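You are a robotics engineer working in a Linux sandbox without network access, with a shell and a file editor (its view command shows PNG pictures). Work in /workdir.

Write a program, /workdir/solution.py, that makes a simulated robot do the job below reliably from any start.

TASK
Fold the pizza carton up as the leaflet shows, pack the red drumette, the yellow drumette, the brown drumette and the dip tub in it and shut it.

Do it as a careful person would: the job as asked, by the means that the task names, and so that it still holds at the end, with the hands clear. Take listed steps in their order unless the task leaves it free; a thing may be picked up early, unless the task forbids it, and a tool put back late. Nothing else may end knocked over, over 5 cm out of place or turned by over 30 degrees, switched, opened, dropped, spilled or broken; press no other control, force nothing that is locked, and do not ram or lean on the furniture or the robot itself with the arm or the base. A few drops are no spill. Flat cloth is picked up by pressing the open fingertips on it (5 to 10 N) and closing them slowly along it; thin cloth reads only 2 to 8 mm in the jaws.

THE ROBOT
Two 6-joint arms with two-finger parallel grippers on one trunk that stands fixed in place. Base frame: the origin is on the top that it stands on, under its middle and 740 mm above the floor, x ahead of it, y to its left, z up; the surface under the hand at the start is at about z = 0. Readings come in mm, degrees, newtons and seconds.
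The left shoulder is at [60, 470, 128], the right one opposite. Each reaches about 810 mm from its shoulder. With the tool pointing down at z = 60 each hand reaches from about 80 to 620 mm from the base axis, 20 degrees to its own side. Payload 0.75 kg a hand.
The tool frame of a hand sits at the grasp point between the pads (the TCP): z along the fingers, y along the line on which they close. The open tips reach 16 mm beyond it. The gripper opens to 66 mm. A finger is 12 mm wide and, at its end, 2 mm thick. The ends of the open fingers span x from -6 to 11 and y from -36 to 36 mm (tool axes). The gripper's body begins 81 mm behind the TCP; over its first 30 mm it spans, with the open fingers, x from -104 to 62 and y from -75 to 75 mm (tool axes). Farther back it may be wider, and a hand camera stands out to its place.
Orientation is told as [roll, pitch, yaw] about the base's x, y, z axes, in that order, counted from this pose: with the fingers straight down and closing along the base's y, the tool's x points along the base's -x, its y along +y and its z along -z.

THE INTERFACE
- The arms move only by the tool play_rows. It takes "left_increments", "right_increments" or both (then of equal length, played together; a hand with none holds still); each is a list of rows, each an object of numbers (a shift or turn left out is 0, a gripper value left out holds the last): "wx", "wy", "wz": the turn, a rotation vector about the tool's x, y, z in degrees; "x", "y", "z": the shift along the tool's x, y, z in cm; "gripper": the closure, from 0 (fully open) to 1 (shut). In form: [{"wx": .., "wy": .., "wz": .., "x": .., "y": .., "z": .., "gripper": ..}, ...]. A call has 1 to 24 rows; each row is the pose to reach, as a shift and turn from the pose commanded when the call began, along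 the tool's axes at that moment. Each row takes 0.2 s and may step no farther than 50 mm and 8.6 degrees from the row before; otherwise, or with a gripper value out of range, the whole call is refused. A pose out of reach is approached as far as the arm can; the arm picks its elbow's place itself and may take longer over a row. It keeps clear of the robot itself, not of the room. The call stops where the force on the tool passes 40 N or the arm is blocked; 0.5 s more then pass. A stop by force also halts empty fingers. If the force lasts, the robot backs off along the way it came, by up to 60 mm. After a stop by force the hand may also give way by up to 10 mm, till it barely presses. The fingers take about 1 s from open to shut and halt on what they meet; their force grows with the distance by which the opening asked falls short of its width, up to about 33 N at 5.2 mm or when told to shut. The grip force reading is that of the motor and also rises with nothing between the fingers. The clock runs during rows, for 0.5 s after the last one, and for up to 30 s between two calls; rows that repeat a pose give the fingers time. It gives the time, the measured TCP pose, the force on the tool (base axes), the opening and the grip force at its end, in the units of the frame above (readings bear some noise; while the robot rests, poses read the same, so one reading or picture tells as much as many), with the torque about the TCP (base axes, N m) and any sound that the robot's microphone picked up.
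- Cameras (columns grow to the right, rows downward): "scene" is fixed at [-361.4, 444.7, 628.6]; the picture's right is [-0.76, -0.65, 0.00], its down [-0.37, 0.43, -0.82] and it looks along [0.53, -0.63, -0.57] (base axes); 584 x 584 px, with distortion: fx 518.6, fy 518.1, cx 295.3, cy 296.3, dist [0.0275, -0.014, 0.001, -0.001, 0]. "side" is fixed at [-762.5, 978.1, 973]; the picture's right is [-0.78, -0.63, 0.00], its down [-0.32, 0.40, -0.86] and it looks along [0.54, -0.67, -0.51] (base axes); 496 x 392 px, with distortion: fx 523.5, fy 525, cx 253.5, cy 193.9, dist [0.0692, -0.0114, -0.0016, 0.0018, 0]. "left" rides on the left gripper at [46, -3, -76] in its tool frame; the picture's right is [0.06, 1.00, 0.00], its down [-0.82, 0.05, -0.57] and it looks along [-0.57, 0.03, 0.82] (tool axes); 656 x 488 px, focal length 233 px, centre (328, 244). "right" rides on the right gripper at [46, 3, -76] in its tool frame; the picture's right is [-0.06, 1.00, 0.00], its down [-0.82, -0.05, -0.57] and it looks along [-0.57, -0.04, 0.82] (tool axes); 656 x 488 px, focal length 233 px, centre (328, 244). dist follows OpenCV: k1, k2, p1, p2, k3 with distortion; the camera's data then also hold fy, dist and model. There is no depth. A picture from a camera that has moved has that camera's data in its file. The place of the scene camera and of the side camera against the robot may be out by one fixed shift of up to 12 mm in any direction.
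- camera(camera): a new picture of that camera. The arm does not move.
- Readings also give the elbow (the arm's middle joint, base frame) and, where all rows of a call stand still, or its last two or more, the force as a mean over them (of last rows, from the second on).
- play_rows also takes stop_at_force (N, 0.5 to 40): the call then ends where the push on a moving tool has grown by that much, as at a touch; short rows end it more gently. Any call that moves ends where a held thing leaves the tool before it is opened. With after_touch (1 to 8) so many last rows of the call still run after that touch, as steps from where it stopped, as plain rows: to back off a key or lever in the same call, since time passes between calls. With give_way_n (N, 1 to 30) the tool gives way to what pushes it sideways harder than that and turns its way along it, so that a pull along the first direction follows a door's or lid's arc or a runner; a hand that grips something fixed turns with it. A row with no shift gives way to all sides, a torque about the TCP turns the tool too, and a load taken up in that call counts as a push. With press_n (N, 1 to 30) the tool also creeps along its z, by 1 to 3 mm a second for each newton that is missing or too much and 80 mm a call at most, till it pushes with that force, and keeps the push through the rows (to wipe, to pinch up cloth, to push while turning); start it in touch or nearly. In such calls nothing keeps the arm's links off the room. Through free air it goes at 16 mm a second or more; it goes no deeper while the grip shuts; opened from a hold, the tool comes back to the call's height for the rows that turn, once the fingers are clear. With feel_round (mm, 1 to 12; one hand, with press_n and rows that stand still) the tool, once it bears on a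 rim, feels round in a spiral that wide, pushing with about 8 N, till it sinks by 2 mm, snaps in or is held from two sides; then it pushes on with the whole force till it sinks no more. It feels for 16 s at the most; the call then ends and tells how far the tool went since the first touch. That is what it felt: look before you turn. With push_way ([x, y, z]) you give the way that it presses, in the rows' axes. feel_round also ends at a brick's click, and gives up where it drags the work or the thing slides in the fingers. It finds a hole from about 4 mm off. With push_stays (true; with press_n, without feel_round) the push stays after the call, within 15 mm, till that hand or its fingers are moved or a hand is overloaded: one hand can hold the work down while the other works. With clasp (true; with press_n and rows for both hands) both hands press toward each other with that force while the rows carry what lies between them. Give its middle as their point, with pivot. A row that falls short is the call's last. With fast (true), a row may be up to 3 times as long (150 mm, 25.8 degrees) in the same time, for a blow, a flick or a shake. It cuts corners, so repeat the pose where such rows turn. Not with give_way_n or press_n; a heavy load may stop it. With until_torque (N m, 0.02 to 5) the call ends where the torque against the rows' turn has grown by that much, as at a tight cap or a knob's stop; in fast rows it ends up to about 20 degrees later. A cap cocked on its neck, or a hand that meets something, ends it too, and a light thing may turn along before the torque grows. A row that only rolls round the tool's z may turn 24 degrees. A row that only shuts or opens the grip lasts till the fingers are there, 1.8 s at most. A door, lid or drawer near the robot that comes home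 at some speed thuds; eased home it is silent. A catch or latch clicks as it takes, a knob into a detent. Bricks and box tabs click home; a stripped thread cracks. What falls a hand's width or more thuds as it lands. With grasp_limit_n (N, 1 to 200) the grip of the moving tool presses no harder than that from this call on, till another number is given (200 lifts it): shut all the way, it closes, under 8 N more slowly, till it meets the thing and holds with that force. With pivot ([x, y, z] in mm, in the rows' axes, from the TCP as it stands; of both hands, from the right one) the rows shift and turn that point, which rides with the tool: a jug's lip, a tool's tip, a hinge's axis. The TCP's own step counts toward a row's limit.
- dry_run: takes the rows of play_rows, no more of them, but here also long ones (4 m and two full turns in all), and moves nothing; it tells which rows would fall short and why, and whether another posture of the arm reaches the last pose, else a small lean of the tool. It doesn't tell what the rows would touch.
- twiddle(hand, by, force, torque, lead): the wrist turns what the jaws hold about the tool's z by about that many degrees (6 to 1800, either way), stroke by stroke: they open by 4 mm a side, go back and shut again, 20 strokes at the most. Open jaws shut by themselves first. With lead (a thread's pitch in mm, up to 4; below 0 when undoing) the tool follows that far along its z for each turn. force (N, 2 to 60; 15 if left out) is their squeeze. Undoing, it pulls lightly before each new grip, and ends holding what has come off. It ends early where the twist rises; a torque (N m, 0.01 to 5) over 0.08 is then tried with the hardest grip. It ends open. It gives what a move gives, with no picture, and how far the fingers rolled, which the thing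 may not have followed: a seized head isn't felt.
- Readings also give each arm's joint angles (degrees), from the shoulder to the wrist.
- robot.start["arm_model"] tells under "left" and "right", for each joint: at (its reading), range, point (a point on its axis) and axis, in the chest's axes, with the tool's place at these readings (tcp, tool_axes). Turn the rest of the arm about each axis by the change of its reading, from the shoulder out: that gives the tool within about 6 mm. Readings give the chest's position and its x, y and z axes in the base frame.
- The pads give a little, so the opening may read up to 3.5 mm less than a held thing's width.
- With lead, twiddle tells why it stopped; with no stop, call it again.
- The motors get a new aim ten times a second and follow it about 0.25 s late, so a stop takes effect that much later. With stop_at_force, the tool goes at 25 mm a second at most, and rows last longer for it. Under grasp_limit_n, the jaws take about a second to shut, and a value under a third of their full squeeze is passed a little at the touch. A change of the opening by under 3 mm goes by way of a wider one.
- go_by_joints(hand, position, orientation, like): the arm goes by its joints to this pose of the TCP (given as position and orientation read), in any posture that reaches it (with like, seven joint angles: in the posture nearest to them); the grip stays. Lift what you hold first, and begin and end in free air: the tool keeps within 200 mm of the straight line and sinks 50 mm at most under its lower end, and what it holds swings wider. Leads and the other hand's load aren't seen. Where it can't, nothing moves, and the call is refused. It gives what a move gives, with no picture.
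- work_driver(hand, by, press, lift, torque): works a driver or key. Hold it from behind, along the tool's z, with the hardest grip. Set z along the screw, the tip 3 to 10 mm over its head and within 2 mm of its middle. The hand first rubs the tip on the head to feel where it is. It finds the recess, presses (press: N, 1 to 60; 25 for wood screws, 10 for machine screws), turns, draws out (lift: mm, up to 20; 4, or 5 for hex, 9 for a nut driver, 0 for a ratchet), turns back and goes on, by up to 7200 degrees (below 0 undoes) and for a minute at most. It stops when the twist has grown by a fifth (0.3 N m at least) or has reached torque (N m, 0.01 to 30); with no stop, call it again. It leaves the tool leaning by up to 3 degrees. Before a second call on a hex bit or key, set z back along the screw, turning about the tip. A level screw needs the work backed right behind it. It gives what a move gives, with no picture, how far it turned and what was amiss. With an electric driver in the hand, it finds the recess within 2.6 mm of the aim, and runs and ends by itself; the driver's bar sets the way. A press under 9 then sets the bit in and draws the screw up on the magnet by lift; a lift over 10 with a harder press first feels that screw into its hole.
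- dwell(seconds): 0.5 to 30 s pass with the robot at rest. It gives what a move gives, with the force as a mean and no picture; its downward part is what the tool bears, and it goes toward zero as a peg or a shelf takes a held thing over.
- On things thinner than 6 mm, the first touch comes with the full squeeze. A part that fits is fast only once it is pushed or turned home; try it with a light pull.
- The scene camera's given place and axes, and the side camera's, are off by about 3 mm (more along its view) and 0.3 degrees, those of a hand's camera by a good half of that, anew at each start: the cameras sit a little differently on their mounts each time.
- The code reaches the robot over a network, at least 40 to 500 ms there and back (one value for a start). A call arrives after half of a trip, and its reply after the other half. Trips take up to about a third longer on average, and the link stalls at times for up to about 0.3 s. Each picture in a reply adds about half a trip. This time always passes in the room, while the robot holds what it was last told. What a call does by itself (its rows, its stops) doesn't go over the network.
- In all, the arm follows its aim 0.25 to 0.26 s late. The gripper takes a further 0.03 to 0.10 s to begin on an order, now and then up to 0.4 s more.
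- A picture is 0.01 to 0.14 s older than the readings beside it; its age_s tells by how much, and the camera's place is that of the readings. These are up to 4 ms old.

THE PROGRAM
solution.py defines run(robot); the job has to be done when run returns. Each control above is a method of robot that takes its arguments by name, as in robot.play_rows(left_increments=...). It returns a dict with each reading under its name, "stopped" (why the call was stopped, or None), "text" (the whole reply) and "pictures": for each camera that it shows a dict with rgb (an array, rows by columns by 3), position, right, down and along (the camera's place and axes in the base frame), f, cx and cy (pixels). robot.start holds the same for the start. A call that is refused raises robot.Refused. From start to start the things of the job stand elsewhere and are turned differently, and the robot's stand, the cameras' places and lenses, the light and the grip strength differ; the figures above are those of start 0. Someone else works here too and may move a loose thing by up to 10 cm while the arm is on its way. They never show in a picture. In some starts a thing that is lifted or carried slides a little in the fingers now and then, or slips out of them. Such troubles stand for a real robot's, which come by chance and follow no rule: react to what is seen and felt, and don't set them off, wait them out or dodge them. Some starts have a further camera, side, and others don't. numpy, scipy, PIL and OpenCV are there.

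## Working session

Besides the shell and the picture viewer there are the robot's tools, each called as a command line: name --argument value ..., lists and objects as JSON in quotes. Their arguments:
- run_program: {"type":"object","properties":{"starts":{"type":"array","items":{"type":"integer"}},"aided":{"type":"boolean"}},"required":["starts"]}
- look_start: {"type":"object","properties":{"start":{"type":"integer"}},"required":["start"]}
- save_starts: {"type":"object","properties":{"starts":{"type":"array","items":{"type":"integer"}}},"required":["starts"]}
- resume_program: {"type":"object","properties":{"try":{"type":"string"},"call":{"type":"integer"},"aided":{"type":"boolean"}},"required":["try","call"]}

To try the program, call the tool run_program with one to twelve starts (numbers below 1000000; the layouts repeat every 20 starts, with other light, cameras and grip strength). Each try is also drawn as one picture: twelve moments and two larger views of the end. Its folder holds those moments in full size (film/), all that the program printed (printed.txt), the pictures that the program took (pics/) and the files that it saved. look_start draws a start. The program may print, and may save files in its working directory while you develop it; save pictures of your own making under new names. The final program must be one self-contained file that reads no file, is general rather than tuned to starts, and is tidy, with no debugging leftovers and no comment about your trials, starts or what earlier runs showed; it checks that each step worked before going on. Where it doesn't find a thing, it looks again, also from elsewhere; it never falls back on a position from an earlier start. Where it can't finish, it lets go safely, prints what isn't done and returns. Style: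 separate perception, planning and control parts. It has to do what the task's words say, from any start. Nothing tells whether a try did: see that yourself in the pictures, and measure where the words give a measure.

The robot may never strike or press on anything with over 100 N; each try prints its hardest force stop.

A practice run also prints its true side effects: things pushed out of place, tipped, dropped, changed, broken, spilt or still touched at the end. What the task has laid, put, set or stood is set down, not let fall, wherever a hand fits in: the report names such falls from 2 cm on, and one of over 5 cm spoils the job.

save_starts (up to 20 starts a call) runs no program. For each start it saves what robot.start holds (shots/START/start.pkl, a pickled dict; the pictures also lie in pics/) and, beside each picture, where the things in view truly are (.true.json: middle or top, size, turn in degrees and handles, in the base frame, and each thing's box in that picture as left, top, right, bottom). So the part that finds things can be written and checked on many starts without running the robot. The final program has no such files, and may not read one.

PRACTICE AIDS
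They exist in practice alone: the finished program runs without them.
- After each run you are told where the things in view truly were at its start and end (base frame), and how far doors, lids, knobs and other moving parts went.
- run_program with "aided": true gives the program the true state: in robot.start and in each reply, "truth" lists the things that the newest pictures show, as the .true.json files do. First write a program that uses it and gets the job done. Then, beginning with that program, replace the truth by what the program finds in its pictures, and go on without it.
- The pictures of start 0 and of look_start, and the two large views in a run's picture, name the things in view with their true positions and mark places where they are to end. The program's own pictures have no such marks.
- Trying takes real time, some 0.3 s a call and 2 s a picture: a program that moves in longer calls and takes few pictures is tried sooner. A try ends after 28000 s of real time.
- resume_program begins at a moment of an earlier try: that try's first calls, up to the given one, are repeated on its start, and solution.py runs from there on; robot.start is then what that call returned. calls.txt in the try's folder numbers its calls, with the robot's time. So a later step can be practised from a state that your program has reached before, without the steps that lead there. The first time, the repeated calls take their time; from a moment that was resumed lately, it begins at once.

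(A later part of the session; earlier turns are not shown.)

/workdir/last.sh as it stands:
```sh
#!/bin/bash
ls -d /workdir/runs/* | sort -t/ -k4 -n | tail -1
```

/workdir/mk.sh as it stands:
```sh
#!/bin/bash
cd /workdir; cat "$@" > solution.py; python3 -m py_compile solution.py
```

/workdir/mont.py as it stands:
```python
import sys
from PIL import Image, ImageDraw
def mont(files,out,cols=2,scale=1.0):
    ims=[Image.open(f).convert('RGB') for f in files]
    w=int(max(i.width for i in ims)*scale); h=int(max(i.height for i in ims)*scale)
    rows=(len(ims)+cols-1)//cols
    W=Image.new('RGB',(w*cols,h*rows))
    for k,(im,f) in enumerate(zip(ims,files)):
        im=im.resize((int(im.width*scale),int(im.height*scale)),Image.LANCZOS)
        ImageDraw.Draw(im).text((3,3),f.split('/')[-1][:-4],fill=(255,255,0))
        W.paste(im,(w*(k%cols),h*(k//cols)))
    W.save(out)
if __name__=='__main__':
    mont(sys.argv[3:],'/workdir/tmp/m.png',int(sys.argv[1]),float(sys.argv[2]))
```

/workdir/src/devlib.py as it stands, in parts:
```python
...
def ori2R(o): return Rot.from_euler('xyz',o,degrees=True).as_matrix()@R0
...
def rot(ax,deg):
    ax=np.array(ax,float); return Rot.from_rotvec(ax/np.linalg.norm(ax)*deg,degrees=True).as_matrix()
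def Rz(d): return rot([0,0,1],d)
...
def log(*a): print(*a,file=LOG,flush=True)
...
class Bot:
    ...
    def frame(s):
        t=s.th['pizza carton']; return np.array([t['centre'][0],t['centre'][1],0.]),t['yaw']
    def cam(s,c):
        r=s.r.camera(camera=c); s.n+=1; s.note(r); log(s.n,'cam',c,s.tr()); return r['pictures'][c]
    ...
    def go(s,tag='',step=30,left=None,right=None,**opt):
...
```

View /workdir/tmp/m.png

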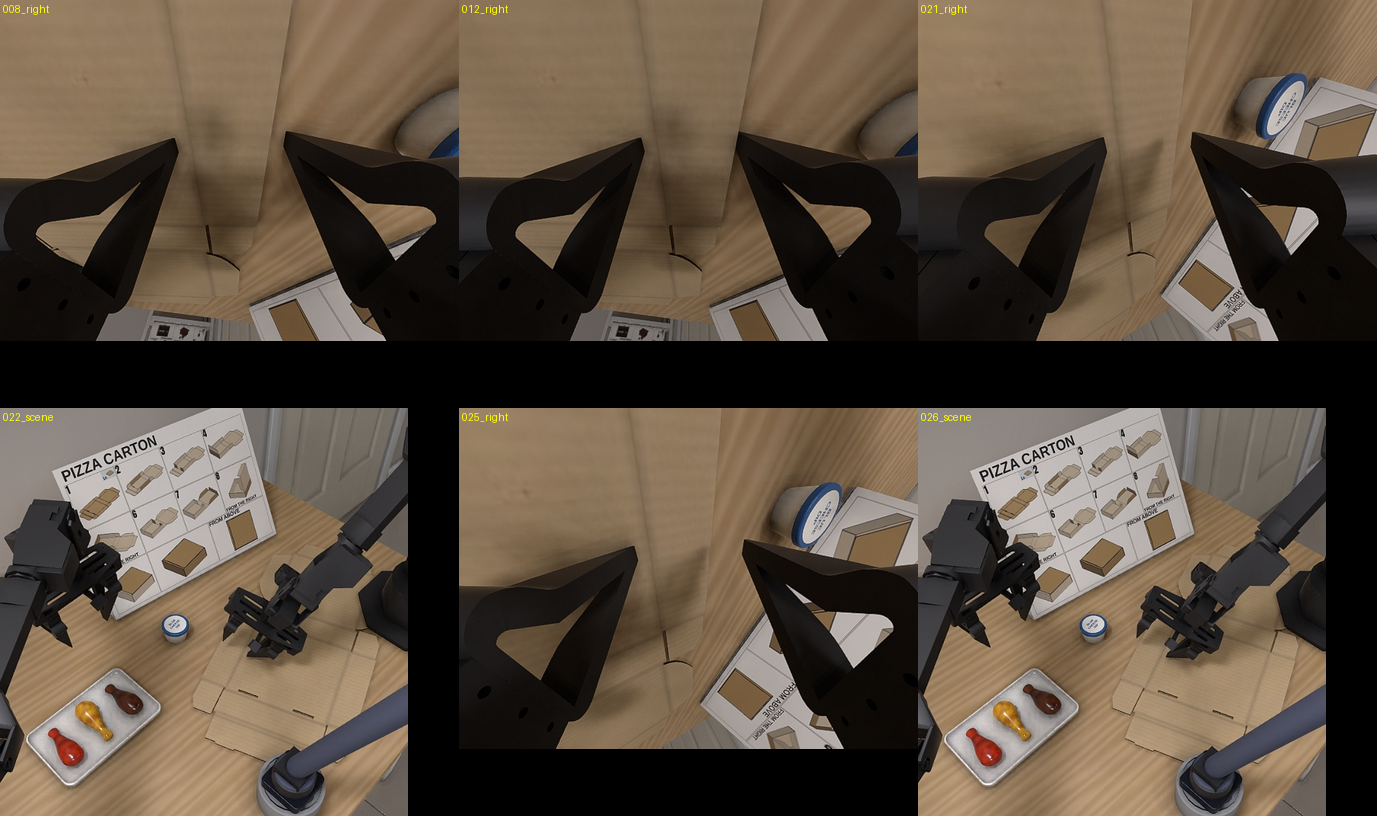

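```bash
cd /workdir && cat > exp/e3.py <<'EOF'
def run(robot):
    b=Bot(robot); c,yaw=b.frame()
    W=lambda x,y,z: c+Rz(yaw)@np.array([x,y,z],float)
    Rb=Rz(yaw+180-90)@ori2R([0,0,0])
    out=Rz(yaw)@np.array([-1,0,0.]); ax=np.cross(out,[0,0,1])  # +rotation raises the outer finger
    sg=np.sign(Rb[:,1]@out)
    def pose(tip,phi,w):
        R=rot(ax,phi)@Rb
        return (tip-R@np.array([0,-sg*w/2,16]),R,1-w/66)
    off=np.array([-2,-2.5,0])
    b.go('above',right=[(W(-110,0,200),Rb,0)])
    phi=-4.3
    b.go('down',right=[pose(W(-78,0,20)+off,phi,66)])
    b.cam('scene')
    for z in (0,-4):
        b.go(f'z{z}',right=[pose(W(-78,0,z)+off,phi,66),(None,None)])
    for w in (60,56):
        b.go(f'w{w}',right=[pose(W(-78,0,-4)+off,phi,w),(None,None)])
    for phi,w in ((-2,54),(1,53),(5,52),(10,51),(15,50),(20,49)):
        b.go(f'phi{phi}',right=[pose(W(-78,0,-4)+off,phi,w),(None,None)])
        log(b.last['right_gripper_force'])
    b.cam('right'); b.cam('scene')
    b.go('open',right=[pose(W(-78,0,-4)+off,phi,66),(None,None)])
    b.go('wait',right=[(None,None)]*10)
    b.go('back',right=[pose(W(-78,0,-4)+off,0,66),(None,None)])
    b.cam('right')
    for w in (56,50,44,38,32,26,20,14,8,0):
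        b.go(f'w{w}',right=[pose(W(-82,0,-2)+off,0,w),(None,None)])
        if w in(38,20,0):
            b.cam('right')
            b.go(f'rel',right=[pose(W(-82,0,-2)+off,0,66),(None,None),(None,None),(None,None),(None,None)])
    b.go('wait',right=[(None,None)]*24)
    b.go('wait',right=[(None,None)]*24)
    b.cam('scene')
EOF
./mk.sh src/devlib.py exp/e3.py
```

```text
(no output)
```

run_program --starts '[17]' --aided true

```text
start 17: the program ran to its end; ended at 51 s after 38 calls; force stops 0; side effects: wing box is still touched; picture: runs/006_start17/film.png
truly, at the start (base frame, mm): pizza carton middle [142.0, -191.0, 2.0], turned -159.0 degrees; red drumette middle [309.0, 193.0, 18.0], turned -4.0 degrees; pizza carton inside top [143.0, -193.0, 3.0], turned -159.0 degrees; yellow drumette middle [309.0, 130.0, 19.0], turned 178.0 degrees; brown drumette middle [310.0, 70.0, 18.0], turned 4.0 degrees; dip tub middle [354.0, -98.0, 17.0], turned -83.0 degrees; leaflet middle [525.0, -262.0, 133.0], turned -99.0 degrees; oblong dish middle [310.0, 131.0, 6.0], turned 0.0 degrees; pizza carton left back ear middle [289.0, -254.0, 2.0], turned to 0.0 degrees (shut 90.0, open 0.0); pizza carton left side middle [251.0, -150.0, 2.0], turned to 0.0 degrees (shut 90.0, open 0.0); pizza carton left lid wing middle [319.0, -359.0, 2.0], turned to 0.0 degrees (shut 90.0, open 0.0); pizza carton left front ear middle [211.0, -45.0, 2.0], turned to -0.0 degrees (shut 90.0, open 0.0); pizza carton back wall middle [181.0, -295.0, 2.0], turned to -0.0 degrees (shut 90.0, open 0.0); pizza carton lid middle [219.0, -394.0, 2.0], turned to 0.0 degrees (shut 90.0, open 0.0); pizza carton inner wall middle [84.0, -37.0, 2.0], turned to 0.0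 degrees (shut 90.0, open 0.0); pizza carton wall top middle [94.0, -62.0, 2.0], turned to -0.0 degrees (shut 90.0, open 0.0)
truly, at the end (base frame, mm): pizza carton middle [143.0, -191.0, 2.0], turned -159.0 degrees; red drumette middle [309.0, 193.0, 18.0], turned -4.0 degrees; pizza carton inside top [144.0, -192.0, 3.0], turned -159.0 degrees; yellow drumette middle [309.0, 130.0, 19.0], turned 178.0 degrees; brown drumette middle [310.0, 70.0, 18.0], turned 4.0 degrees; dip tub middle [354.0, -98.0, 17.0], turned -83.0 degrees; pizza carton left side middle [251.0, -149.0, 2.0], turned to 0.6 degrees (shut 90.0, open 0.0); pizza carton left back ear middle [290.0, -252.0, 2.0], turned to 0.1 degrees (shut 90.0, open 0.0); pizza carton left front ear middle [211.0, -44.0, 2.0], turned to 0.1 degrees (shut 90.0, open 0.0); pizza carton back wall middle [183.0, -294.0, 2.0], turned to 0.0 degrees (shut 90.0, open 0.0); pizza carton front wall middle [103.0, -87.0, 2.0], turned to 0.0 degrees (shut 90.0, open 0.0); pizza carton wall top middle [94.0, -62.0, 2.0], turned to -0.0 degrees (shut 90.0, open 0.0); pizza carton inner wall middle [84.0, -36.0, 2.0], turned to -0.0 degrees (shut 90.0, open 0.0); oblong dish middle [310.0, 131.0, 6.0], turned 0.0 degrees; pizza carton left lid wing middle [320.0, -358.0, 2.0], turned to 0.1 degrees (shut 90.0, open 0.0); pizza carton right side middle [35.0, -232.0, 2.0], turned to 0.1 degrees (shut 90.0, open 0.0)
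truly, parts that move: pizza carton left back ear turns from 90 (shut) to 0 (open) degrees: 0 at the start, 0 to 0.1 on the way, 0.1 at the end; pizza carton left side turns from 90 (shut) to 0 (open) degrees: 0 at the start, 0 to 7.1 on the way, 0.6 at the end; pizza carton left lid wing turns from 90 (shut) to 0 (open) degrees: 0 at the start, 0 to 0.1 on the way, 0.1 at the end; pizza carton left front ear turns from 90 (shut) to 0 (open) degrees: -0 at the start, -0 to 0.1 on the way, 0.1 at the end; pizza carton back wall turns from 90 (shut) to 0 (open) degrees: -0 at the start, -0 to 0.1 on the way, 0 at the end; pizza carton lid turns from 90 (shut) to 0 (open) degrees: 0 at the start, 0 to 0 on the way, 0 at the end; pizza carton inner wall turns from 90 (shut) to 0 (open) degrees: 0 at the start, 0 to 0 on the way, -0 at the end; pizza carton wall top turns from 90 (shut) to 0 (open) degrees: -0 at the start, -0 to -0 on the way, -0 at the end
```

```bash
cd /workdir && d=$(./last.sh); cat $d/log.txt | sed 's/ r\[[^]]*\]//' | cut -c1-160; python3 mont.py 3 0.6 $(ls $d/pics/*.png | tail -7 | grep -v 'xx' | head -6)
```

```text
1 above R[246.9 -152.9 193.9] e[2.2 -1.3 -6.1] F[2.1 4.0 1.0] o66.1 C[142, -191, 2] y-159 t0  
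2 down R[246.2 -151.3 38.6] e[1.5 2.0 5.1] F[1.0 0.4 2.2] o66.1 C[142, -191, 2] y-159 t0  
3 cam scene C[142, -191, 2] y-159 t0 
4 z0 R[247.0 -150.3 18.2] e[2.3 3.0 4.7] F[1.8 0.4 9.6] o66.1 C[142, -191, 2] y-159 t0  
5 z-4 R[247.0 -150.2 18.1] e[2.3 3.1 8.6] F[-0.3 0.1 18.0] o66.1 C[142, -191, 2] y-159 t0  
6 w60 R[245.3 -150.4 18.1] e[3.4 4.0 8.4] F[1.3 1.2 17.4] o60.4 C[143, -190, 2] y-159 t0  
7 w56 R[244.5 -150.6 18.2] e[4.5 4.5 8.3] F[4.2 2.7 15.5] o58.4 C[143, -190, 2] y-159 t0  
8 phi-2 R[243.9 -151.2 19.3] e[5.4 4.5 8.3] F[4.6 4.4 13.0] o57.8 C[143, -190, 2] y-159 t0 LS3  
12.4
9 phi1 R[243.1 -152.4 20.4] e[5.8 3.8 7.9] F[2.7 4.0 14.0] o57.8 C[143, -190, 2] y-159 t0 LS7  
12.0
10 phi5 R[241.1 -154.1 21.6] e[5.4 2.7 7.4] F[1.9 1.5 13.2] o51.6 C[142, -191, 2] y-159 t0 LS1  
0.1
11 phi10 R[239.4 -155.5 23.4] e[5.7 2.0 7.2] F[2.5 -0.1 13.1] o51.6 C[142, -191, 2] y-159 t0 LS1  
0.0
12 phi15 R[236.9 -157.4 24.7] e[5.4 1.0 6.8] F[2.4 -0.6 13.2] o49.6 C[142, -191, 2] y-159 t0 LS1  
0.0
13 phi20 R[235.1 -159.0 25.7] e[5.9 0.3 6.3] F[0.9 -2.1 13.6] o48.6 C[142, -191, 2] y-159 t0 LS1  
0.0
14 cam right C[142, -191, 2] y-159 t0 LS1 
15 cam scene C[142, -191, 2] y-159 t0 LS1 
16 open R[239.7 -156.7 29.0] e[3.0 -0.3 6.7] F[-0.3 -2.7 5.5] o65.6 C[139, -191, 2] y-159 t0 LS1  
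17 wait R[239.8 -156.4 29.1] e[3.1 -0.0 6.8] F[-0.6 -4.0 6.3] o65.7 C[139, -191, 2] y-159 t0 LS1  
18 back R[246.4 -150.1 20.6] e[2.8 3.6 8.6] F[-0.7 -0.3 8.0] o65.4 C[139, -192, 2] y-159 t0 LS1  
19 cam right C[139, -192, 2] y-159 t0 LS1 
20 w56 R[243.7 -151.4 20.0] e[1.0 2.7 6.0] F[-2.7 -0.9 7.5] o55.8 C[141, -191, 2] y-159 t0 LS1  
21 w50 R[243.3 -151.6 20.0] e[3.4 3.6 6.0] F[0.2 -1.5 11.1] o50.5 C[143, -190, 2] y-159 t0 LS1  
22 w44 R[242.3 -151.7 20.0] e[5.2 4.5 6.0] F[2.0 2.6 10.9] o44.0 C[144, -189, 2] y-160 t0 LS1  
23 w38 R[239.9 -152.8 19.7] e[5.6 4.5 5.7] F[2.7 3.3 12.8] o37.7 C[145, -189, 2] y-160 t0 LS1  
24 cam right C[145, -189, 2] y-160 t0 LS1 
25 rel R[246.8 -150.4 20.3] e[-0.6 1.9 6.3] F[-5.2 -4.6 8.2] o66.0 C[140, -192, 2] y-159 t0 LS1  
26 w32 R[236.4 -154.5 19.7] e[4.9 3.9 5.7] F[1.4 1.9 12.1] o32.1 C[144, -189, 2] y-159 t0 LS1  
27 w26 R[234.8 -154.7 19.5] e[6.1 4.8 5.5] F[3.0 2.8 11.6] o25.9 C[146, -188, 2] y-159 t0 LS1  
28 w20 R[232.2 -155.8 19.6] e[6.3 4.7 5.6] F[3.5 3.9 12.1] o19.2 C[146, -188, 2] y-159 t0 LS1  
29 cam right C[146, -188, 2] y-159 t0 LS1 
30 rel R[249.7 -150.4 20.5] e[2.3 1.9 6.5] F[-1.7 -1.0 7.4] o65.8 C[143, -191, 2] y-159 t0 LS1  
31 w14 R[228.1 -159.7 19.2] e[5.0 1.9 5.2] F[0.9 3.8 11.6] o14.6 C[144, -190, 2] y-159 t0 LS1  
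32 w8 R[226.4 -160.0 19.3] e[6.1 2.7 5.3] F[2.4 2.0 12.9] o8.6 C[145, -190, 2] y-159 t0 LS1  
33 w0 R[223.8 -160.5 19.0] e[7.2 3.6 5.0] F[4.7 5.8 8.5] o0.2 C[147, -188, 2] y-159 t0 LS1  
34 cam right C[147, -188, 2] y-159 t0 LS1 
35 rel R[248.6 -149.7 20.6] e[1.2 2.6 6.6] F[-0.7 -2.6 7.2] o65.7 C[143, -191, 2] y-159 t0 LS1  
36 wait R[248.7 -149.5 20.5] e[1.3 2.8 6.5] F[-2.5 -2.1 7.4] o65.8 C[143, -191, 2] y-159 t0 LS1  
37 wait R[248.7 -149.4 20.5] e[1.3 2.9 6.5] F[-1.9 -3.4 8.0] o65.8 C[143, -191, 2] y-159 t0 LS1  
38 cam scene C[143, -191, 2] y-159 t0 LS1 
```

View /workdir/tmp/m.png

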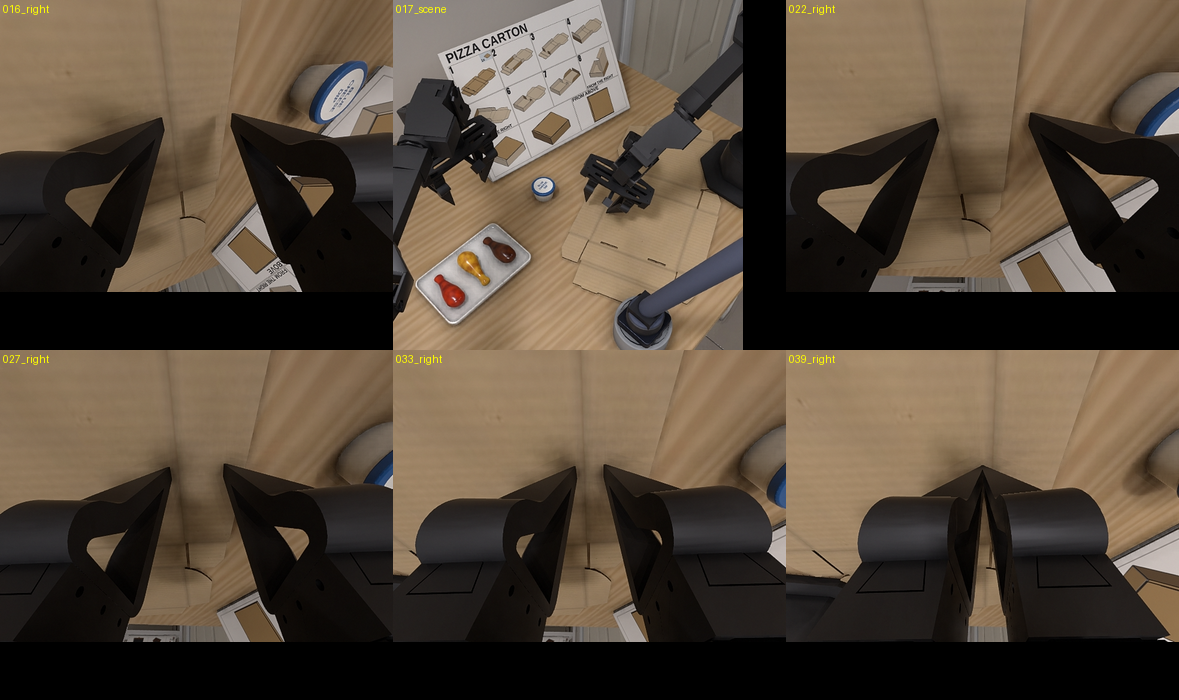

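```bash
cd /workdir && cat > exp/e3.py <<'EOF'
def run(robot):
    b=Bot(robot)
    first=True
    for sq,dphi,d in ((56,3,78),(53,3,78),(56,8,78),(53,8,78),(50,8,78),(54,1.5,78)):
        c,yaw=b.frame()
        W=lambda x,y,z: c+Rz(yaw)@np.array([x,y,z],float)
        Rb=Rz(yaw+180-90)@ori2R([0,0,0])
        out=Rz(yaw)@np.array([-1,0,0.]); ax=np.cross(out,[0,0,1])  # +rotation raises the outer finger
        sg=np.sign(Rb[:,1]@out)
        def pose(tip,phi,w):
            R=rot(ax,phi)@Rb
            return (tip-R@np.array([0,-sg*w/2,16]),R,1-w/66)
        off=np.array([-2,-2.5,0])
        if first: b.go('above',right=[(W(-110,0,200),Rb,0)])
        phi=-4.3
        b.go('down',right=[pose(W(-d,0,20)+off,phi,66),pose(W(-d,0,-4)+off,phi,66)+(8,)])
        if first: b.cam('scene')
        first=False
        b.go(f'w{sq}',right=[pose(W(-d,0,-4)+off,phi,sq),(None,None)])
        log(b.last['right_gripper_force'])
        b.go(f'roll',right=[pose(W(-d,0,-4)+off,p,sq) for p in np.arange(-4.3,20.1,dphi)[1:]])
        log(b.last['right_gripper_force'])
        if b.th['pizza carton left side']['now']>10: break
        b.go('up',right=[pose(W(-d,0,20)+off,phi,66)])
    b.cam('right'); b.cam('scene')
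    b.go('open',right=[pose(W(-78,0,-4)+off,20,66),(None,None)])
    b.go('wait',right=[(None,None)]*10)
EOF
./mk.sh src/devlib.py exp/e3.py
```

```text
(no output)
```

run_program --starts '[17]' --aided true

```text
start 17: the program ran to its end; ended at 47 s after 30 calls; force stops 0; side effects: wing box is still touched; picture: runs/007_start17/film.png
truly, at the start (base frame, mm): pizza carton middle [142.0, -191.0, 2.0], turned -159.0 degrees; red drumette middle [309.0, 193.0, 18.0], turned -4.0 degrees; pizza carton inside top [143.0, -193.0, 3.0], turned -159.0 degrees; yellow drumette middle [309.0, 130.0, 19.0], turned 178.0 degrees; brown drumette middle [310.0, 70.0, 18.0], turned 4.0 degrees; dip tub middle [354.0, -98.0, 17.0], turned -83.0 degrees; leaflet middle [525.0, -262.0, 133.0], turned -99.0 degrees; oblong dish middle [310.0, 131.0, 6.0], turned 0.0 degrees; pizza carton left back ear middle [289.0, -254.0, 2.0], turned to 0.0 degrees (shut 90.0, open 0.0); pizza carton left side middle [251.0, -150.0, 2.0], turned to 0.0 degrees (shut 90.0, open 0.0); pizza carton left lid wing middle [319.0, -359.0, 2.0], turned to 0.0 degrees (shut 90.0, open 0.0); pizza carton left front ear middle [211.0, -45.0, 2.0], turned to -0.0 degrees (shut 90.0, open 0.0); pizza carton back wall middle [181.0, -295.0, 2.0], turned to -0.0 degrees (shut 90.0, open 0.0); pizza carton lid middle [219.0, -394.0, 2.0], turned to 0.0 degrees (shut 90.0, open 0.0); pizza carton inner wall middle [84.0, -37.0, 2.0], turned to 0.0 degrees (shut 90.0, open 0.0); pizza carton wall top middle [94.0, -62.0, 2.0], turned to -0.0 degrees (shut 90.0, open 0.0)
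truly, at the end (base frame, mm): pizza carton middle [131.0, -183.0, 2.0], turned -156.0 degrees; red drumette middle [309.0, 193.0, 18.0], turned -4.0 degrees; pizza carton inside top [132.0, -185.0, 3.0], turned -156.0 degrees; yellow drumette middle [309.0, 130.0, 19.0], turned 178.0 degrees; brown drumette middle [310.0, 70.0, 18.0], turned 4.0 degrees; dip tub middle [354.0, -98.0, 17.0], turned -83.0 degrees; pizza carton left side middle [236.0, -136.0, 2.0], turned to 0.1 degrees (shut 90.0, open 0.0); pizza carton left back ear middle [282.0, -236.0, 2.0], turned to 0.3 degrees (shut 90.0, open 0.0); pizza carton left front ear middle [190.0, -33.0, 2.0], turned to 0.1 degrees (shut 90.0, open 0.0); pizza carton back wall middle [177.0, -284.0, 2.0], turned to 0.0 degrees (shut 90.0, open 0.0); pizza carton front wall middle [85.0, -82.0, 2.0], turned to 0.0 degrees (shut 90.0, open 0.0); pizza carton wall top middle [74.0, -58.0, 2.0], turned to -0.0 degrees (shut 90.0, open 0.0); pizza carton inner wall middle [63.0, -33.0, 2.0], turned to -0.0 degrees (shut 90.0, open 0.0); oblong dish middle [310.0, 131.0, 6.0], turned 0.0 degrees; pizza carton left lid wing middle [318.0, -340.0, 2.0], turned to 0.1 degrees (shut 90.0, open 0.0); pizza carton right side middle [26.0, -231.0, 2.0], turned to 0.0 degrees (shut 90.0, open 0.0)
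truly, parts that move: pizza carton left back ear turns from 90 (shut) to 0 (open) degrees: 0 at the start, 0 to 0.3 on the way, 0.3 at the end; pizza carton left side turns from 90 (shut) to 0 (open) degrees: 0 at the start, 0 to 2.3 on the way, 0.1 at the end; pizza carton left lid wing turns from 90 (shut) to 0 (open) degrees: 0 at the start, 0 to 0.1 on the way, 0.1 at the end; pizza carton left front ear turns from 90 (shut) to 0 (open) degrees: -0 at the start, -0 to 0.1 on the way, 0.1 at the end; pizza carton back wall turns from 90 (shut) to 0 (open) degrees: -0 at the start, -0 to 0.1 on the way, 0 at the end; pizza carton lid turns from 90 (shut) to 0 (open) degrees: 0 at the start, 0 to 0 on the way, 0 at the end; pizza carton inner wall turns from 90 (shut) to 0 (open) degrees: 0 at the start, 0 to 0 on the way, -0 at the end; pizza carton wall top turns from 90 (shut) to 0 (open) degrees: -0 at the start, -0 to -0 on the way, -0 at the end
```

```bash
cd /workdir && d=$(./last.sh); cat $d/log.txt | sed 's/ r\[[^]]*\]//' | cut -c1-160
```

```text
1 above R[246.9 -152.9 193.9] e[2.2 -1.3 -6.1] F[2.1 4.0 1.0] o66.1 C[142, -191, 2] y-159 t0  
2 down R[246.8 -150.8 18.0] e[2.1 2.5 8.5] F[0.3 -3.1 15.7] o66.1 C[142, -191, 2] y-159 t0  
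3 cam scene C[142, -191, 2] y-159 t0 
4 w56 R[245.6 -150.6 18.3] e[5.6 4.5 8.4] F[4.1 0.5 17.3] o58.3 C[144, -190, 2] y-159 t0 LS1  
8.1
5 roll R[237.9 -157.2 26.9] e[5.5 0.8 6.4] F[-1.7 -3.9 15.8] o55.8 C[145, -188, 2] y-159 t0  
0.0
6 up R[245.0 -155.3 36.0] e[0.3 -2.0 2.5] F[-2.1 -3.4 -0.2] o63.5 C[142, -190, 2] y-159 t0  
7 down R[248.0 -150.3 18.2] e[3.3 2.0 8.7] F[-0.3 -1.5 7.2] o63.5 C[142, -190, 2] y-159 t0  
8 w53 R[246.2 -150.5 18.5] e[7.6 4.1 8.5] F[7.4 4.7 13.1] o55.7 C[144, -189, 2] y-159 t0 LS1  
9.4
9 roll R[237.7 -157.2 26.3] e[6.6 0.3 6.3] F[0.3 -3.4 13.7] o52.3 C[144, -188, 2] y-159 t0  
0.1
10 up R[244.9 -153.8 36.1] e[0.2 -1.5 2.6] F[-2.2 -3.3 0.2] o65.8 C[140, -190, 2] y-158 t0  
11 down R[245.8 -148.5 18.0] e[3.9 2.0 8.5] F[-0.2 -0.5 12.8] o65.9 C[140, -190, 2] y-158 t0  
12 w56 R[243.6 -148.5 18.1] e[6.3 3.9 8.2] F[3.7 1.3 15.8] o57.1 C[142, -188, 2] y-158 t0  
2.8
13 roll R[236.3 -154.4 26.7] e[6.5 1.0 6.2] F[-0.3 -3.3 14.2] o55.5 C[142, -186, 2] y-158 t0 LS1  
0.0
14 up R[242.0 -151.2 33.9] e[0.1 -0.7 0.4] F[-2.0 -2.9 -0.8] o65.8 C[138, -188, 2] y-158 t0 LS1  
15 down R[244.1 -146.5 18.0] e[4.2 2.0 8.5] F[1.2 -1.6 13.2] o65.8 C[138, -188, 2] y-158 t0 LS1  
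16 w53 R[241.6 -146.6 18.5] e[7.7 4.3 8.5] F[5.6 3.9 14.8] o56.7 C[140, -187, 2] y-158 t0 LS2  
9.8
17 roll R[233.5 -154.1 26.3] e[7.0 -0.1 6.3] F[1.1 -2.3 13.5] o52.9 C[141, -186, 2] y-158 t0  
0.1
18 up R[239.5 -149.2 35.1] e[-0.4 -0.7 1.6] F[-2.7 -3.7 0.6] o66.0 C[136, -188, 2] y-157 t0  
19 down R[240.8 -145.4 18.1] e[3.6 1.3 8.6] F[-1.2 -4.1 11.0] o65.7 C[136, -188, 2] y-157 t0  
20 w50 R[239.4 -145.6 18.4] e[9.5 4.2 8.3] F[8.0 4.3 13.4] o53.8 C[137, -187, 2] y-157 t0 LS1  
9.8
21 roll R[230.6 -152.5 25.7] e[8.1 0.4 6.2] F[1.7 -3.4 14.6] o49.7 C[137, -186, 2] y-157 t0  
0.1
22 up R[237.5 -148.1 34.7] e[0.3 -1.4 1.2] F[-2.2 -2.4 -0.8] o65.6 C[131, -188, 2] y-156 t0  
23 down R[235.3 -143.4 18.0] e[3.9 1.5 8.5] F[-0.8 -1.6 17.3] o66.5 C[131, -188, 2] y-156 t0  
24 w54 R[232.8 -143.4 18.2] e[6.9 3.9 8.3] F[3.6 3.6 15.7] o57.0 C[133, -187, 2] y-156 t0 LS1  
9.6
25 roll R[224.8 -150.8 26.6] e[6.2 -0.2 6.4] F[1.4 -2.6 14.6] o53.8 C[133, -185, 2] y-156 t0  
0.1
26 up R[231.8 -145.7 35.2] e[0.4 -0.8 1.7] F[-2.0 -3.7 0.2] o65.7 C[129, -188, 2] y-156 t0  
27 cam right C[129, -188, 2] y-156 t0 
28 cam scene C[129, -188, 2] y-156 t0 
29 open R[227.2 -148.5 28.7] e[3.6 -0.1 6.4] F[0.0 -1.3 12.1] o65.4 C[131, -184, 2] y-156 t0  
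30 wait R[227.1 -148.4 28.7] e[3.5 -0.0 6.4] F[0.1 -2.2 11.4] o65.3 C[131, -183, 2] y-156 t0  
```

```bash
cd /workdir && cat > exp/e4.py <<'EOF'
def run(robot):
    b=Bot(robot)
    c,yaw=b.frame()
    W=lambda x,y,z: c+Rz(yaw)@np.array([x,y,z],float)
    Rb=Rz(yaw-180+90)@ori2R([0,0,0])
    out=Rz(yaw)@np.array([1,0,0.]); ax=np.cross(out,[0,0,1])  # +rotation raises the outer finger
    sg=np.sign(Rb[:,1]@out)
    def pose(tip,phi,w):
        R=rot(ax,phi)@Rb
        return (tip-R@np.array([0,-sg*w/2,16]),R,1-w/66)
    off=np.array([0,-2,0]); d=78
    b.go('above',right=[([150,-230,200],None),(W(110,0,150),Rb,0)])
    b.cam('right')
    phi=-15
    b.go('down',right=[pose(W(d,0,30)+off,phi,66),pose(W(d,0,-3)+off,phi,66)+(8,)])
    b.cam('right')
    for phi,w in ((-15,57),(-10,54),(-5,54),(0,54),(5,50),(10,50),(15,46),(20,46),(20,66),(20,66),(0,66),(0,50),(0,40),(0,30),(0,66),(0,20),(0,10),(0,0),(0,66),(0,66)):
        b.go(f'p{phi} w{w}',right=[pose(W(d+(4 if w<45 else 0),0,-3)+off,phi,w),(None,None),(None,None)])
        if (phi,w) in ((20,46),(0,30),(0,0)): b.cam('right')
    b.go('wait',right=[(None,None)]*24)
    b.go('wait',right=[(None,None)]*24)
    b.cam('scene')
EOF
./mk.sh src/devlib.py exp/e4.py
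```

```text
(no output)
```

run_program --starts '[0]' --aided true

```text
start 0: the program ran to its end; ended at 45 s after 30 calls; force stops 0; side effects: wing box is still touched; wing box right side is still touched; picture: runs/008_start0/film.png
truly, at the start (base frame, mm): pizza carton middle [32.0, -186.0, 2.0], turned 175.0 degrees; red drumette middle [246.0, 200.0, 18.0], turned 30.0 degrees; pizza carton inside top [31.0, -188.0, 3.0], turned 175.0 degrees; yellow drumette middle [281.0, 148.0, 19.0], turned -148.0 degrees; brown drumette middle [315.0, 98.0, 18.0], turned 38.0 degrees; dip tub middle [302.0, -92.0, 17.0], turned 98.0 degrees; leaflet middle [476.0, -276.0, 133.0], turned -93.0 degrees; oblong dish middle [281.0, 149.0, 6.0], turned 34.0 degrees; pizza carton left side middle [147.0, -197.0, 2.0], turned to 0.0 degrees (shut 90.0, open 0.0); pizza carton left back ear middle [136.0, -307.0, 2.0], turned to 0.0 degrees (shut 90.0, open 0.0); pizza carton left front ear middle [157.0, -85.0, 2.0], turned to -0.0 degrees (shut 90.0, open 0.0); pizza carton inner wall middle [47.0, -22.0, 2.0], turned to -0.0 degrees (shut 90.0, open 0.0); pizza carton left lid wing middle [116.0, -414.0, 2.0], turned to 0.0 degrees (shut 90.0, open 0.0); pizza carton wall top middle [45.0, -48.0, 2.0], turned to -0.0 degrees (shut 90.0, open 0.0); pizza carton front wall middle [42.0, -76.0, 2.0], turned to -0.0 degrees (shut 90.0, open 0.0); pizza carton back wall middle [21.0, -296.0, 2.0], turned to -0.0 degrees (shut 90.0, open 0.0)
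truly, at the end (base frame, mm): pizza carton middle [-1.0, -187.0, 2.0], turned 172.0 degrees; red drumette middle [246.0, 200.0, 18.0], turned 30.0 degrees; pizza carton inside top [-1.0, -189.0, 4.0], turned 172.0 degrees; yellow drumette middle [281.0, 148.0, 19.0], turned -148.0 degrees; brown drumette middle [315.0, 98.0, 18.0], turned 38.0 degrees; dip tub middle [302.0, -92.0, 17.0], turned 98.0 degrees; pizza carton right side middle [-115.0, -171.0, -1.0], turned to -7.5 degrees (shut 90.0, open 0.0); pizza carton right back ear middle [-131.0, -280.0, -1.0], turned to 1.0 degrees (shut 90.0, open 0.0); pizza carton right front ear middle [-99.0, -59.0, 0.0], turned to 0.9 degrees (shut 90.0, open 0.0); pizza carton back wall middle [-17.0, -297.0, 2.0], turned to 0.4 degrees (shut 90.0, open 0.0); pizza carton front wall middle [15.0, -77.0, 3.0], turned to -0.1 degrees (shut 90.0, open 0.0); pizza carton wall top middle [19.0, -50.0, 3.0], turned to 0.0 degrees (shut 90.0, open 0.0); pizza carton inner wall middle [22.0, -24.0, 3.0], turned to 0.0 degrees (shut 90.0, open 0.0); pizza carton left side middle [113.0, -204.0, 3.0], turned to 0.4 degrees (shut 90.0, open 0.0); pizza carton left back ear middle [98.0, -313.0, 2.0], turned to 0.6 degrees (shut 90.0, open 0.0); pizza carton left front ear middle [129.0, -92.0, 3.0], turned to 0.3 degrees (shut 90.0, open 0.0)
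truly, parts that move: pizza carton left side turns from 90 (shut) to 0 (open) degrees: 0 at the start, 0 to 0.4 on the way, 0.4 at the end; pizza carton left back ear turns from 90 (shut) to 0 (open) degrees: 0 at the start, 0 to 0.6 on the way, 0.6 at the end; pizza carton left front ear turns from 90 (shut) to 0 (open) degrees: -0 at the start, -0 to 0.3 on the way, 0.3 at the end; pizza carton inner wall turns from 90 (shut) to 0 (open) degrees: -0 at the start, -0 to -0 on the way, 0 at the end; pizza carton left lid wing turns from 90 (shut) to 0 (open) degrees: 0 at the start, 0 to 0 on the way, 0 at the end; pizza carton wall top turns from 90 (shut) to 0 (open) degrees: -0 at the start, -0 to -0 on the way, 0 at the end; pizza carton front wall turns from 90 (shut) to 0 (open) degrees: -0 at the start, -1 to 0.2 on the way, -0.1 at the end; pizza carton back wall turns from 90 (shut) to 0 (open) degrees: -0 at the start, -0 to 1.2 on the way, 0.4 at the end
```

```bash
cd /workdir && d=$(./last.sh); cat $d/log.txt | sed 's/ r\[[^]]*\]//' | cut -c1-160;  python3 mont.py 3 0.6 $(ls $d/pics/*.png | tail -6)
```

```text
1 above R[-72.6 -180.8 148.6] e[5.0 -4.4 -1.4] F[2.8 -4.0 -0.3] o66.1 C[32, -186, 2] y175 t0  
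2 cam right C[32, -186, 2] y175 t0 
3 down R[-82.3 -172.7 19.7] e[-0.7 5.4 15.8] F[0.7 -7.9 29.3] o65.0 C[25, -184, 20] y174 t7 RS-14 RFE1 RBE2 FW-1  
4 cam right C[25, -184, 20] y174 t7 RS-14 RFE1 RBE2 FW-1 
5 p-15 w57 R[-84.9 -172.7 18.6] e[-7.6 5.7 13.5] F[-8.3 -2.3 27.2] o59.0 C[26, -184, 12] y174 t3 RS-21 RFE1 RBE2 FW-1 BW1  
6 p-10 w54 R[-84.0 -172.4 18.3] e[-9.0 6.2 10.2] F[-10.2 -0.8 24.8] o57.6 C[27, -184, 6] y174 t2 RS-17 RFE1 RBE2 FW-1 BW1  
7 p-5 w54 R[-81.6 -172.2 19.1] e[-7.7 6.5 8.5] F[-9.2 2.7 18.4] o56.4 C[28, -184, 4] y174 t1 RS-8 RFE1 RBE2 FW-1 BW1  
8 p0 w54 R[-78.8 -172.4 19.2] e[-6.2 6.4 6.2] F[-9.0 4.1 15.6] o55.1 C[28, -184, 2] y174 t0 RFE1 RBE2  
9 p5 w50 R[-66.8 -173.3 21.0] e[2.3 5.9 5.9] F[-1.0 2.3 18.7] o50.4 C[36, -186, 2] y174 t0 RFE1 RBE1  
10 p10 w50 R[-64.4 -173.4 23.0] e[3.1 5.9 5.9] F[2.1 1.5 21.2] o50.5 C[36, -186, 2] y174 t0 RFE1 RBE1  
11 p15 w46 R[-60.5 -173.6 24.4] e[3.2 6.0 6.0] F[3.7 0.5 20.9] o46.4 C[35, -186, 2] y174 t0 RFE1 RBE1  
12 p20 w46 R[-57.9 -173.9 25.7] e[3.9 5.9 5.8] F[5.7 -2.6 20.5] o46.2 C[35, -186, 2] y174 t0 RFE1 RBE1  
13 cam right C[35, -186, 2] y174 t0 RFE1 RBE1 
14 p20 w66 R[-69.8 -174.1 29.2] e[1.3 4.9 5.9] F[-0.5 0.0 17.5] o65.1 C[32, -187, 2] y174 t0 RFE1 RBE1  
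15 p20 w66 R[-69.9 -174.1 29.3] e[1.2 4.9 6.0] F[0.3 -0.8 16.0] o65.0 C[32, -187, 2] y174 t0 RFE1 RBE1  
16 p0 w66 R[-78.3 -174.7 18.9] e[0.3 3.6 5.9] F[-1.3 -1.8 12.3] o65.3 C[34, -188, 2] y174 t0 RFE1 RBE1  
17 p0 w50 R[-76.1 -174.5 18.9] e[-5.5 4.5 5.9] F[-8.2 1.7 17.8] o50.7 C[34, -188, 2] y174 t0 RFE1 RBE1  
18 p0 w40 R[-74.0 -174.2 18.9] e[-4.4 4.9 5.9] F[-6.1 1.4 19.0] o41.4 C[34, -188, 2] y174 t0 RFE1 RBE1  
19 p0 w30 R[-70.6 -174.1 18.9] e[-6.0 5.4 5.9] F[-7.7 1.3 16.8] o29.9 C[37, -188, 2] y174 t0 RFE1 RBE1  
20 cam right C[37, -188, 2] y174 t0 RFE1 RBE1 
21 p0 w66 R[-67.7 -173.6 19.2] e[10.9 4.7 6.2] F[10.2 -3.3 17.1] o65.0 C[28, -187, 3] y173 t0 RS-4 RFE1 RBE1  
22 p0 w20 R[-63.7 -174.5 19.0] e[-4.1 5.5 6.0] F[-5.7 3.0 18.8] o20.7 C[33, -188, 2] y173 t0 RFE1 RBE1  
23 p0 w10 R[-61.1 -174.8 19.0] e[-6.4 5.6 6.0] F[-7.8 4.9 15.8] o11.4 C[36, -189, 2] y173 t0 RFE1 RBE1  
24 p0 w0 R[-55.0 -175.8 19.1] e[-5.3 5.1 6.1] F[-8.4 3.1 14.8] o0.0 C[41, -189, 2] y173 t0 RFE1 RBE1  
25 cam right C[41, -189, 2] y173 t0 RFE1 RBE1 
26 p0 w66 R[-70.5 -174.3 18.9] e[8.1 4.0 5.9] F[7.7 -4.5 15.5] o64.3 C[1, -188, 2] y172 t0 RS-7 RFE1 LBE1 RBE1  
27 p0 w66 R[-70.9 -174.2 18.9] e[7.7 4.1 5.9] F[7.7 -4.9 16.2] o64.3 C[0, -188, 2] y172 t0 RS-7 RFE1 LBE1 RBE1  
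28 wait R[-72.2 -173.9 18.8] e[6.4 4.4 5.8] F[5.5 -4.3 14.5] o64.5 C[0, -187, 2] y172 t0 RS-7 RFE1 LBE1 RBE1  
29 wait R[-72.7 -173.5 18.9] e[5.9 4.8 5.9] F[5.3 -2.5 15.4] o64.6 C[-1, -187, 2] y172 t0 RS-8 RFE1 LBE1 RBE1  
30 cam scene C[-1, -187, 2] y172 t0 RS-8 RFE1 LBE1 RBE1 
```

View /workdir/tmp/m.png

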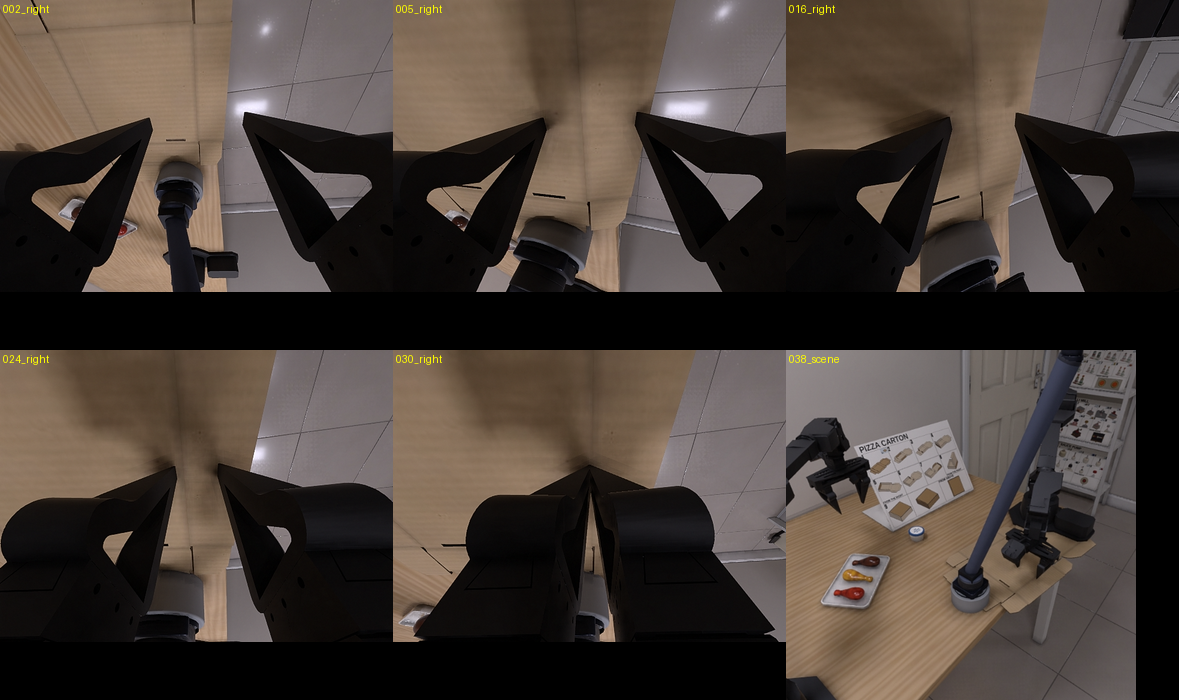

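```bash
cd /workdir && sed -i 's/d=78$/d=87/; s/(d+(4 if w<45 else 0),0,-3)/(d+(-3 if w<45 else 0),0,-1)/; s/W(d,0,-3)+off,phi,66)+(8,)/W(d,0,-1)+off,phi,66)+(8,)/; s/(-15,57),(-10,54),(-5,54),(0,54),(5,50),(10,50),(15,46),(20,46)/(-15,52),(-10,52),(-5,52),(0,52),(5,48),(10,48),(15,48),(20,48)/; s/((20,46),/((20,48),/' exp/e4.py && ./mk.sh src/devlib.py exp/e4.py
```

```text
(no output)
```

run_program --starts '[0]' --aided true

```text
start 0: the program ran to its end; ended at 45 s after 30 calls; force stops 1, the hardest at 40 N; side effects: wing box is still touched; picture: runs/009_start0/film.png
truly, at the start (base frame, mm): pizza carton middle [32.0, -186.0, 2.0], turned 175.0 degrees; red drumette middle [246.0, 200.0, 18.0], turned 30.0 degrees; pizza carton inside top [31.0, -188.0, 3.0], turned 175.0 degrees; yellow drumette middle [281.0, 148.0, 19.0], turned -148.0 degrees; brown drumette middle [315.0, 98.0, 18.0], turned 38.0 degrees; dip tub middle [302.0, -92.0, 17.0], turned 98.0 degrees; leaflet middle [476.0, -276.0, 133.0], turned -93.0 degrees; oblong dish middle [281.0, 149.0, 6.0], turned 34.0 degrees; pizza carton left side middle [147.0, -197.0, 2.0], turned to 0.0 degrees (shut 90.0, open 0.0); pizza carton left back ear middle [136.0, -307.0, 2.0], turned to 0.0 degrees (shut 90.0, open 0.0); pizza carton left front ear middle [157.0, -85.0, 2.0], turned to -0.0 degrees (shut 90.0, open 0.0); pizza carton inner wall middle [47.0, -22.0, 2.0], turned to -0.0 degrees (shut 90.0, open 0.0); pizza carton left lid wing middle [116.0, -414.0, 2.0], turned to 0.0 degrees (shut 90.0, open 0.0); pizza carton wall top middle [45.0, -48.0, 2.0], turned to -0.0 degrees (shut 90.0, open 0.0); pizza carton front wall middle [42.0, -76.0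, 2.0], turned to -0.0 degrees (shut 90.0, open 0.0); pizza carton back wall middle [21.0, -296.0, 2.0], turned to -0.0 degrees (shut 90.0, open 0.0)
truly, at the end (base frame, mm): pizza carton middle [34.0, -186.0, 2.0], turned 176.0 degrees; red drumette middle [246.0, 200.0, 18.0], turned 30.0 degrees; pizza carton inside top [34.0, -188.0, 3.0], turned 176.0 degrees; yellow drumette middle [281.0, 148.0, 19.0], turned -148.0 degrees; brown drumette middle [315.0, 98.0, 18.0], turned 38.0 degrees; dip tub middle [302.0, -92.0, 17.0], turned 98.0 degrees; pizza carton right side middle [-82.0, -178.0, 2.0], turned to -0.0 degrees (shut 90.0, open 0.0); pizza carton right back ear middle [-89.0, -288.0, 2.0], turned to 1.0 degrees (shut 90.0, open 0.0); pizza carton right front ear middle [-74.0, -65.0, 2.0], turned to 1.1 degrees (shut 90.0, open 0.0); pizza carton back wall middle [26.0, -296.0, 2.0], turned to 0.0 degrees (shut 90.0, open 0.0); pizza carton front wall middle [42.0, -75.0, 2.0], turned to -0.0 degrees (shut 90.0, open 0.0); pizza carton wall top middle [44.0, -48.0, 2.0], turned to 0.1 degrees (shut 90.0, open 0.0); pizza carton inner wall middle [45.0, -21.0, 2.0], turned to 0.0 degrees (shut 90.0, open 0.0); pizza carton right lid wing middle [-87.0, -397.0, 2.0], turned to 0.0 degrees (shut 90.0, open 0.0); oblong dish middle [281.0, 149.0, 6.0], turned 34.0 degrees; pizza carton left side middle [149.0, -194.0, 2.0], turned to 0.3 degrees (shut 90.0, open 0.0)
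truly, parts that move: pizza carton left side turns from 90 (shut) to 0 (open) degrees: 0 at the start, 0 to 0.3 on the way, 0.3 at the end; pizza carton left back ear turns from 90 (shut) to 0 (open) degrees: 0 at the start, 0 to 0 on the way, 0 at the end; pizza carton left front ear turns from 90 (shut) to 0 (open) degrees: -0 at the start, -0 to -0 on the way, -0 at the end; pizza carton inner wall turns from 90 (shut) to 0 (open) degrees: -0 at the start, -0 to -0 on the way, 0 at the end; pizza carton left lid wing turns from 90 (shut) to 0 (open) degrees: 0 at the start, 0 to 0 on the way, 0 at the end; pizza carton wall top turns from 90 (shut) to 0 (open) degrees: -0 at the start, -0 to 0.1 on the way, 0.1 at the end; pizza carton front wall turns from 90 (shut) to 0 (open) degrees: -0 at the start, -0.4 to 0.3 on the way, -0 at the end; pizza carton back wall turns from 90 (shut) to 0 (open) degrees: -0 at the start, -0 to 0.4 on the way, 0 at the end
```

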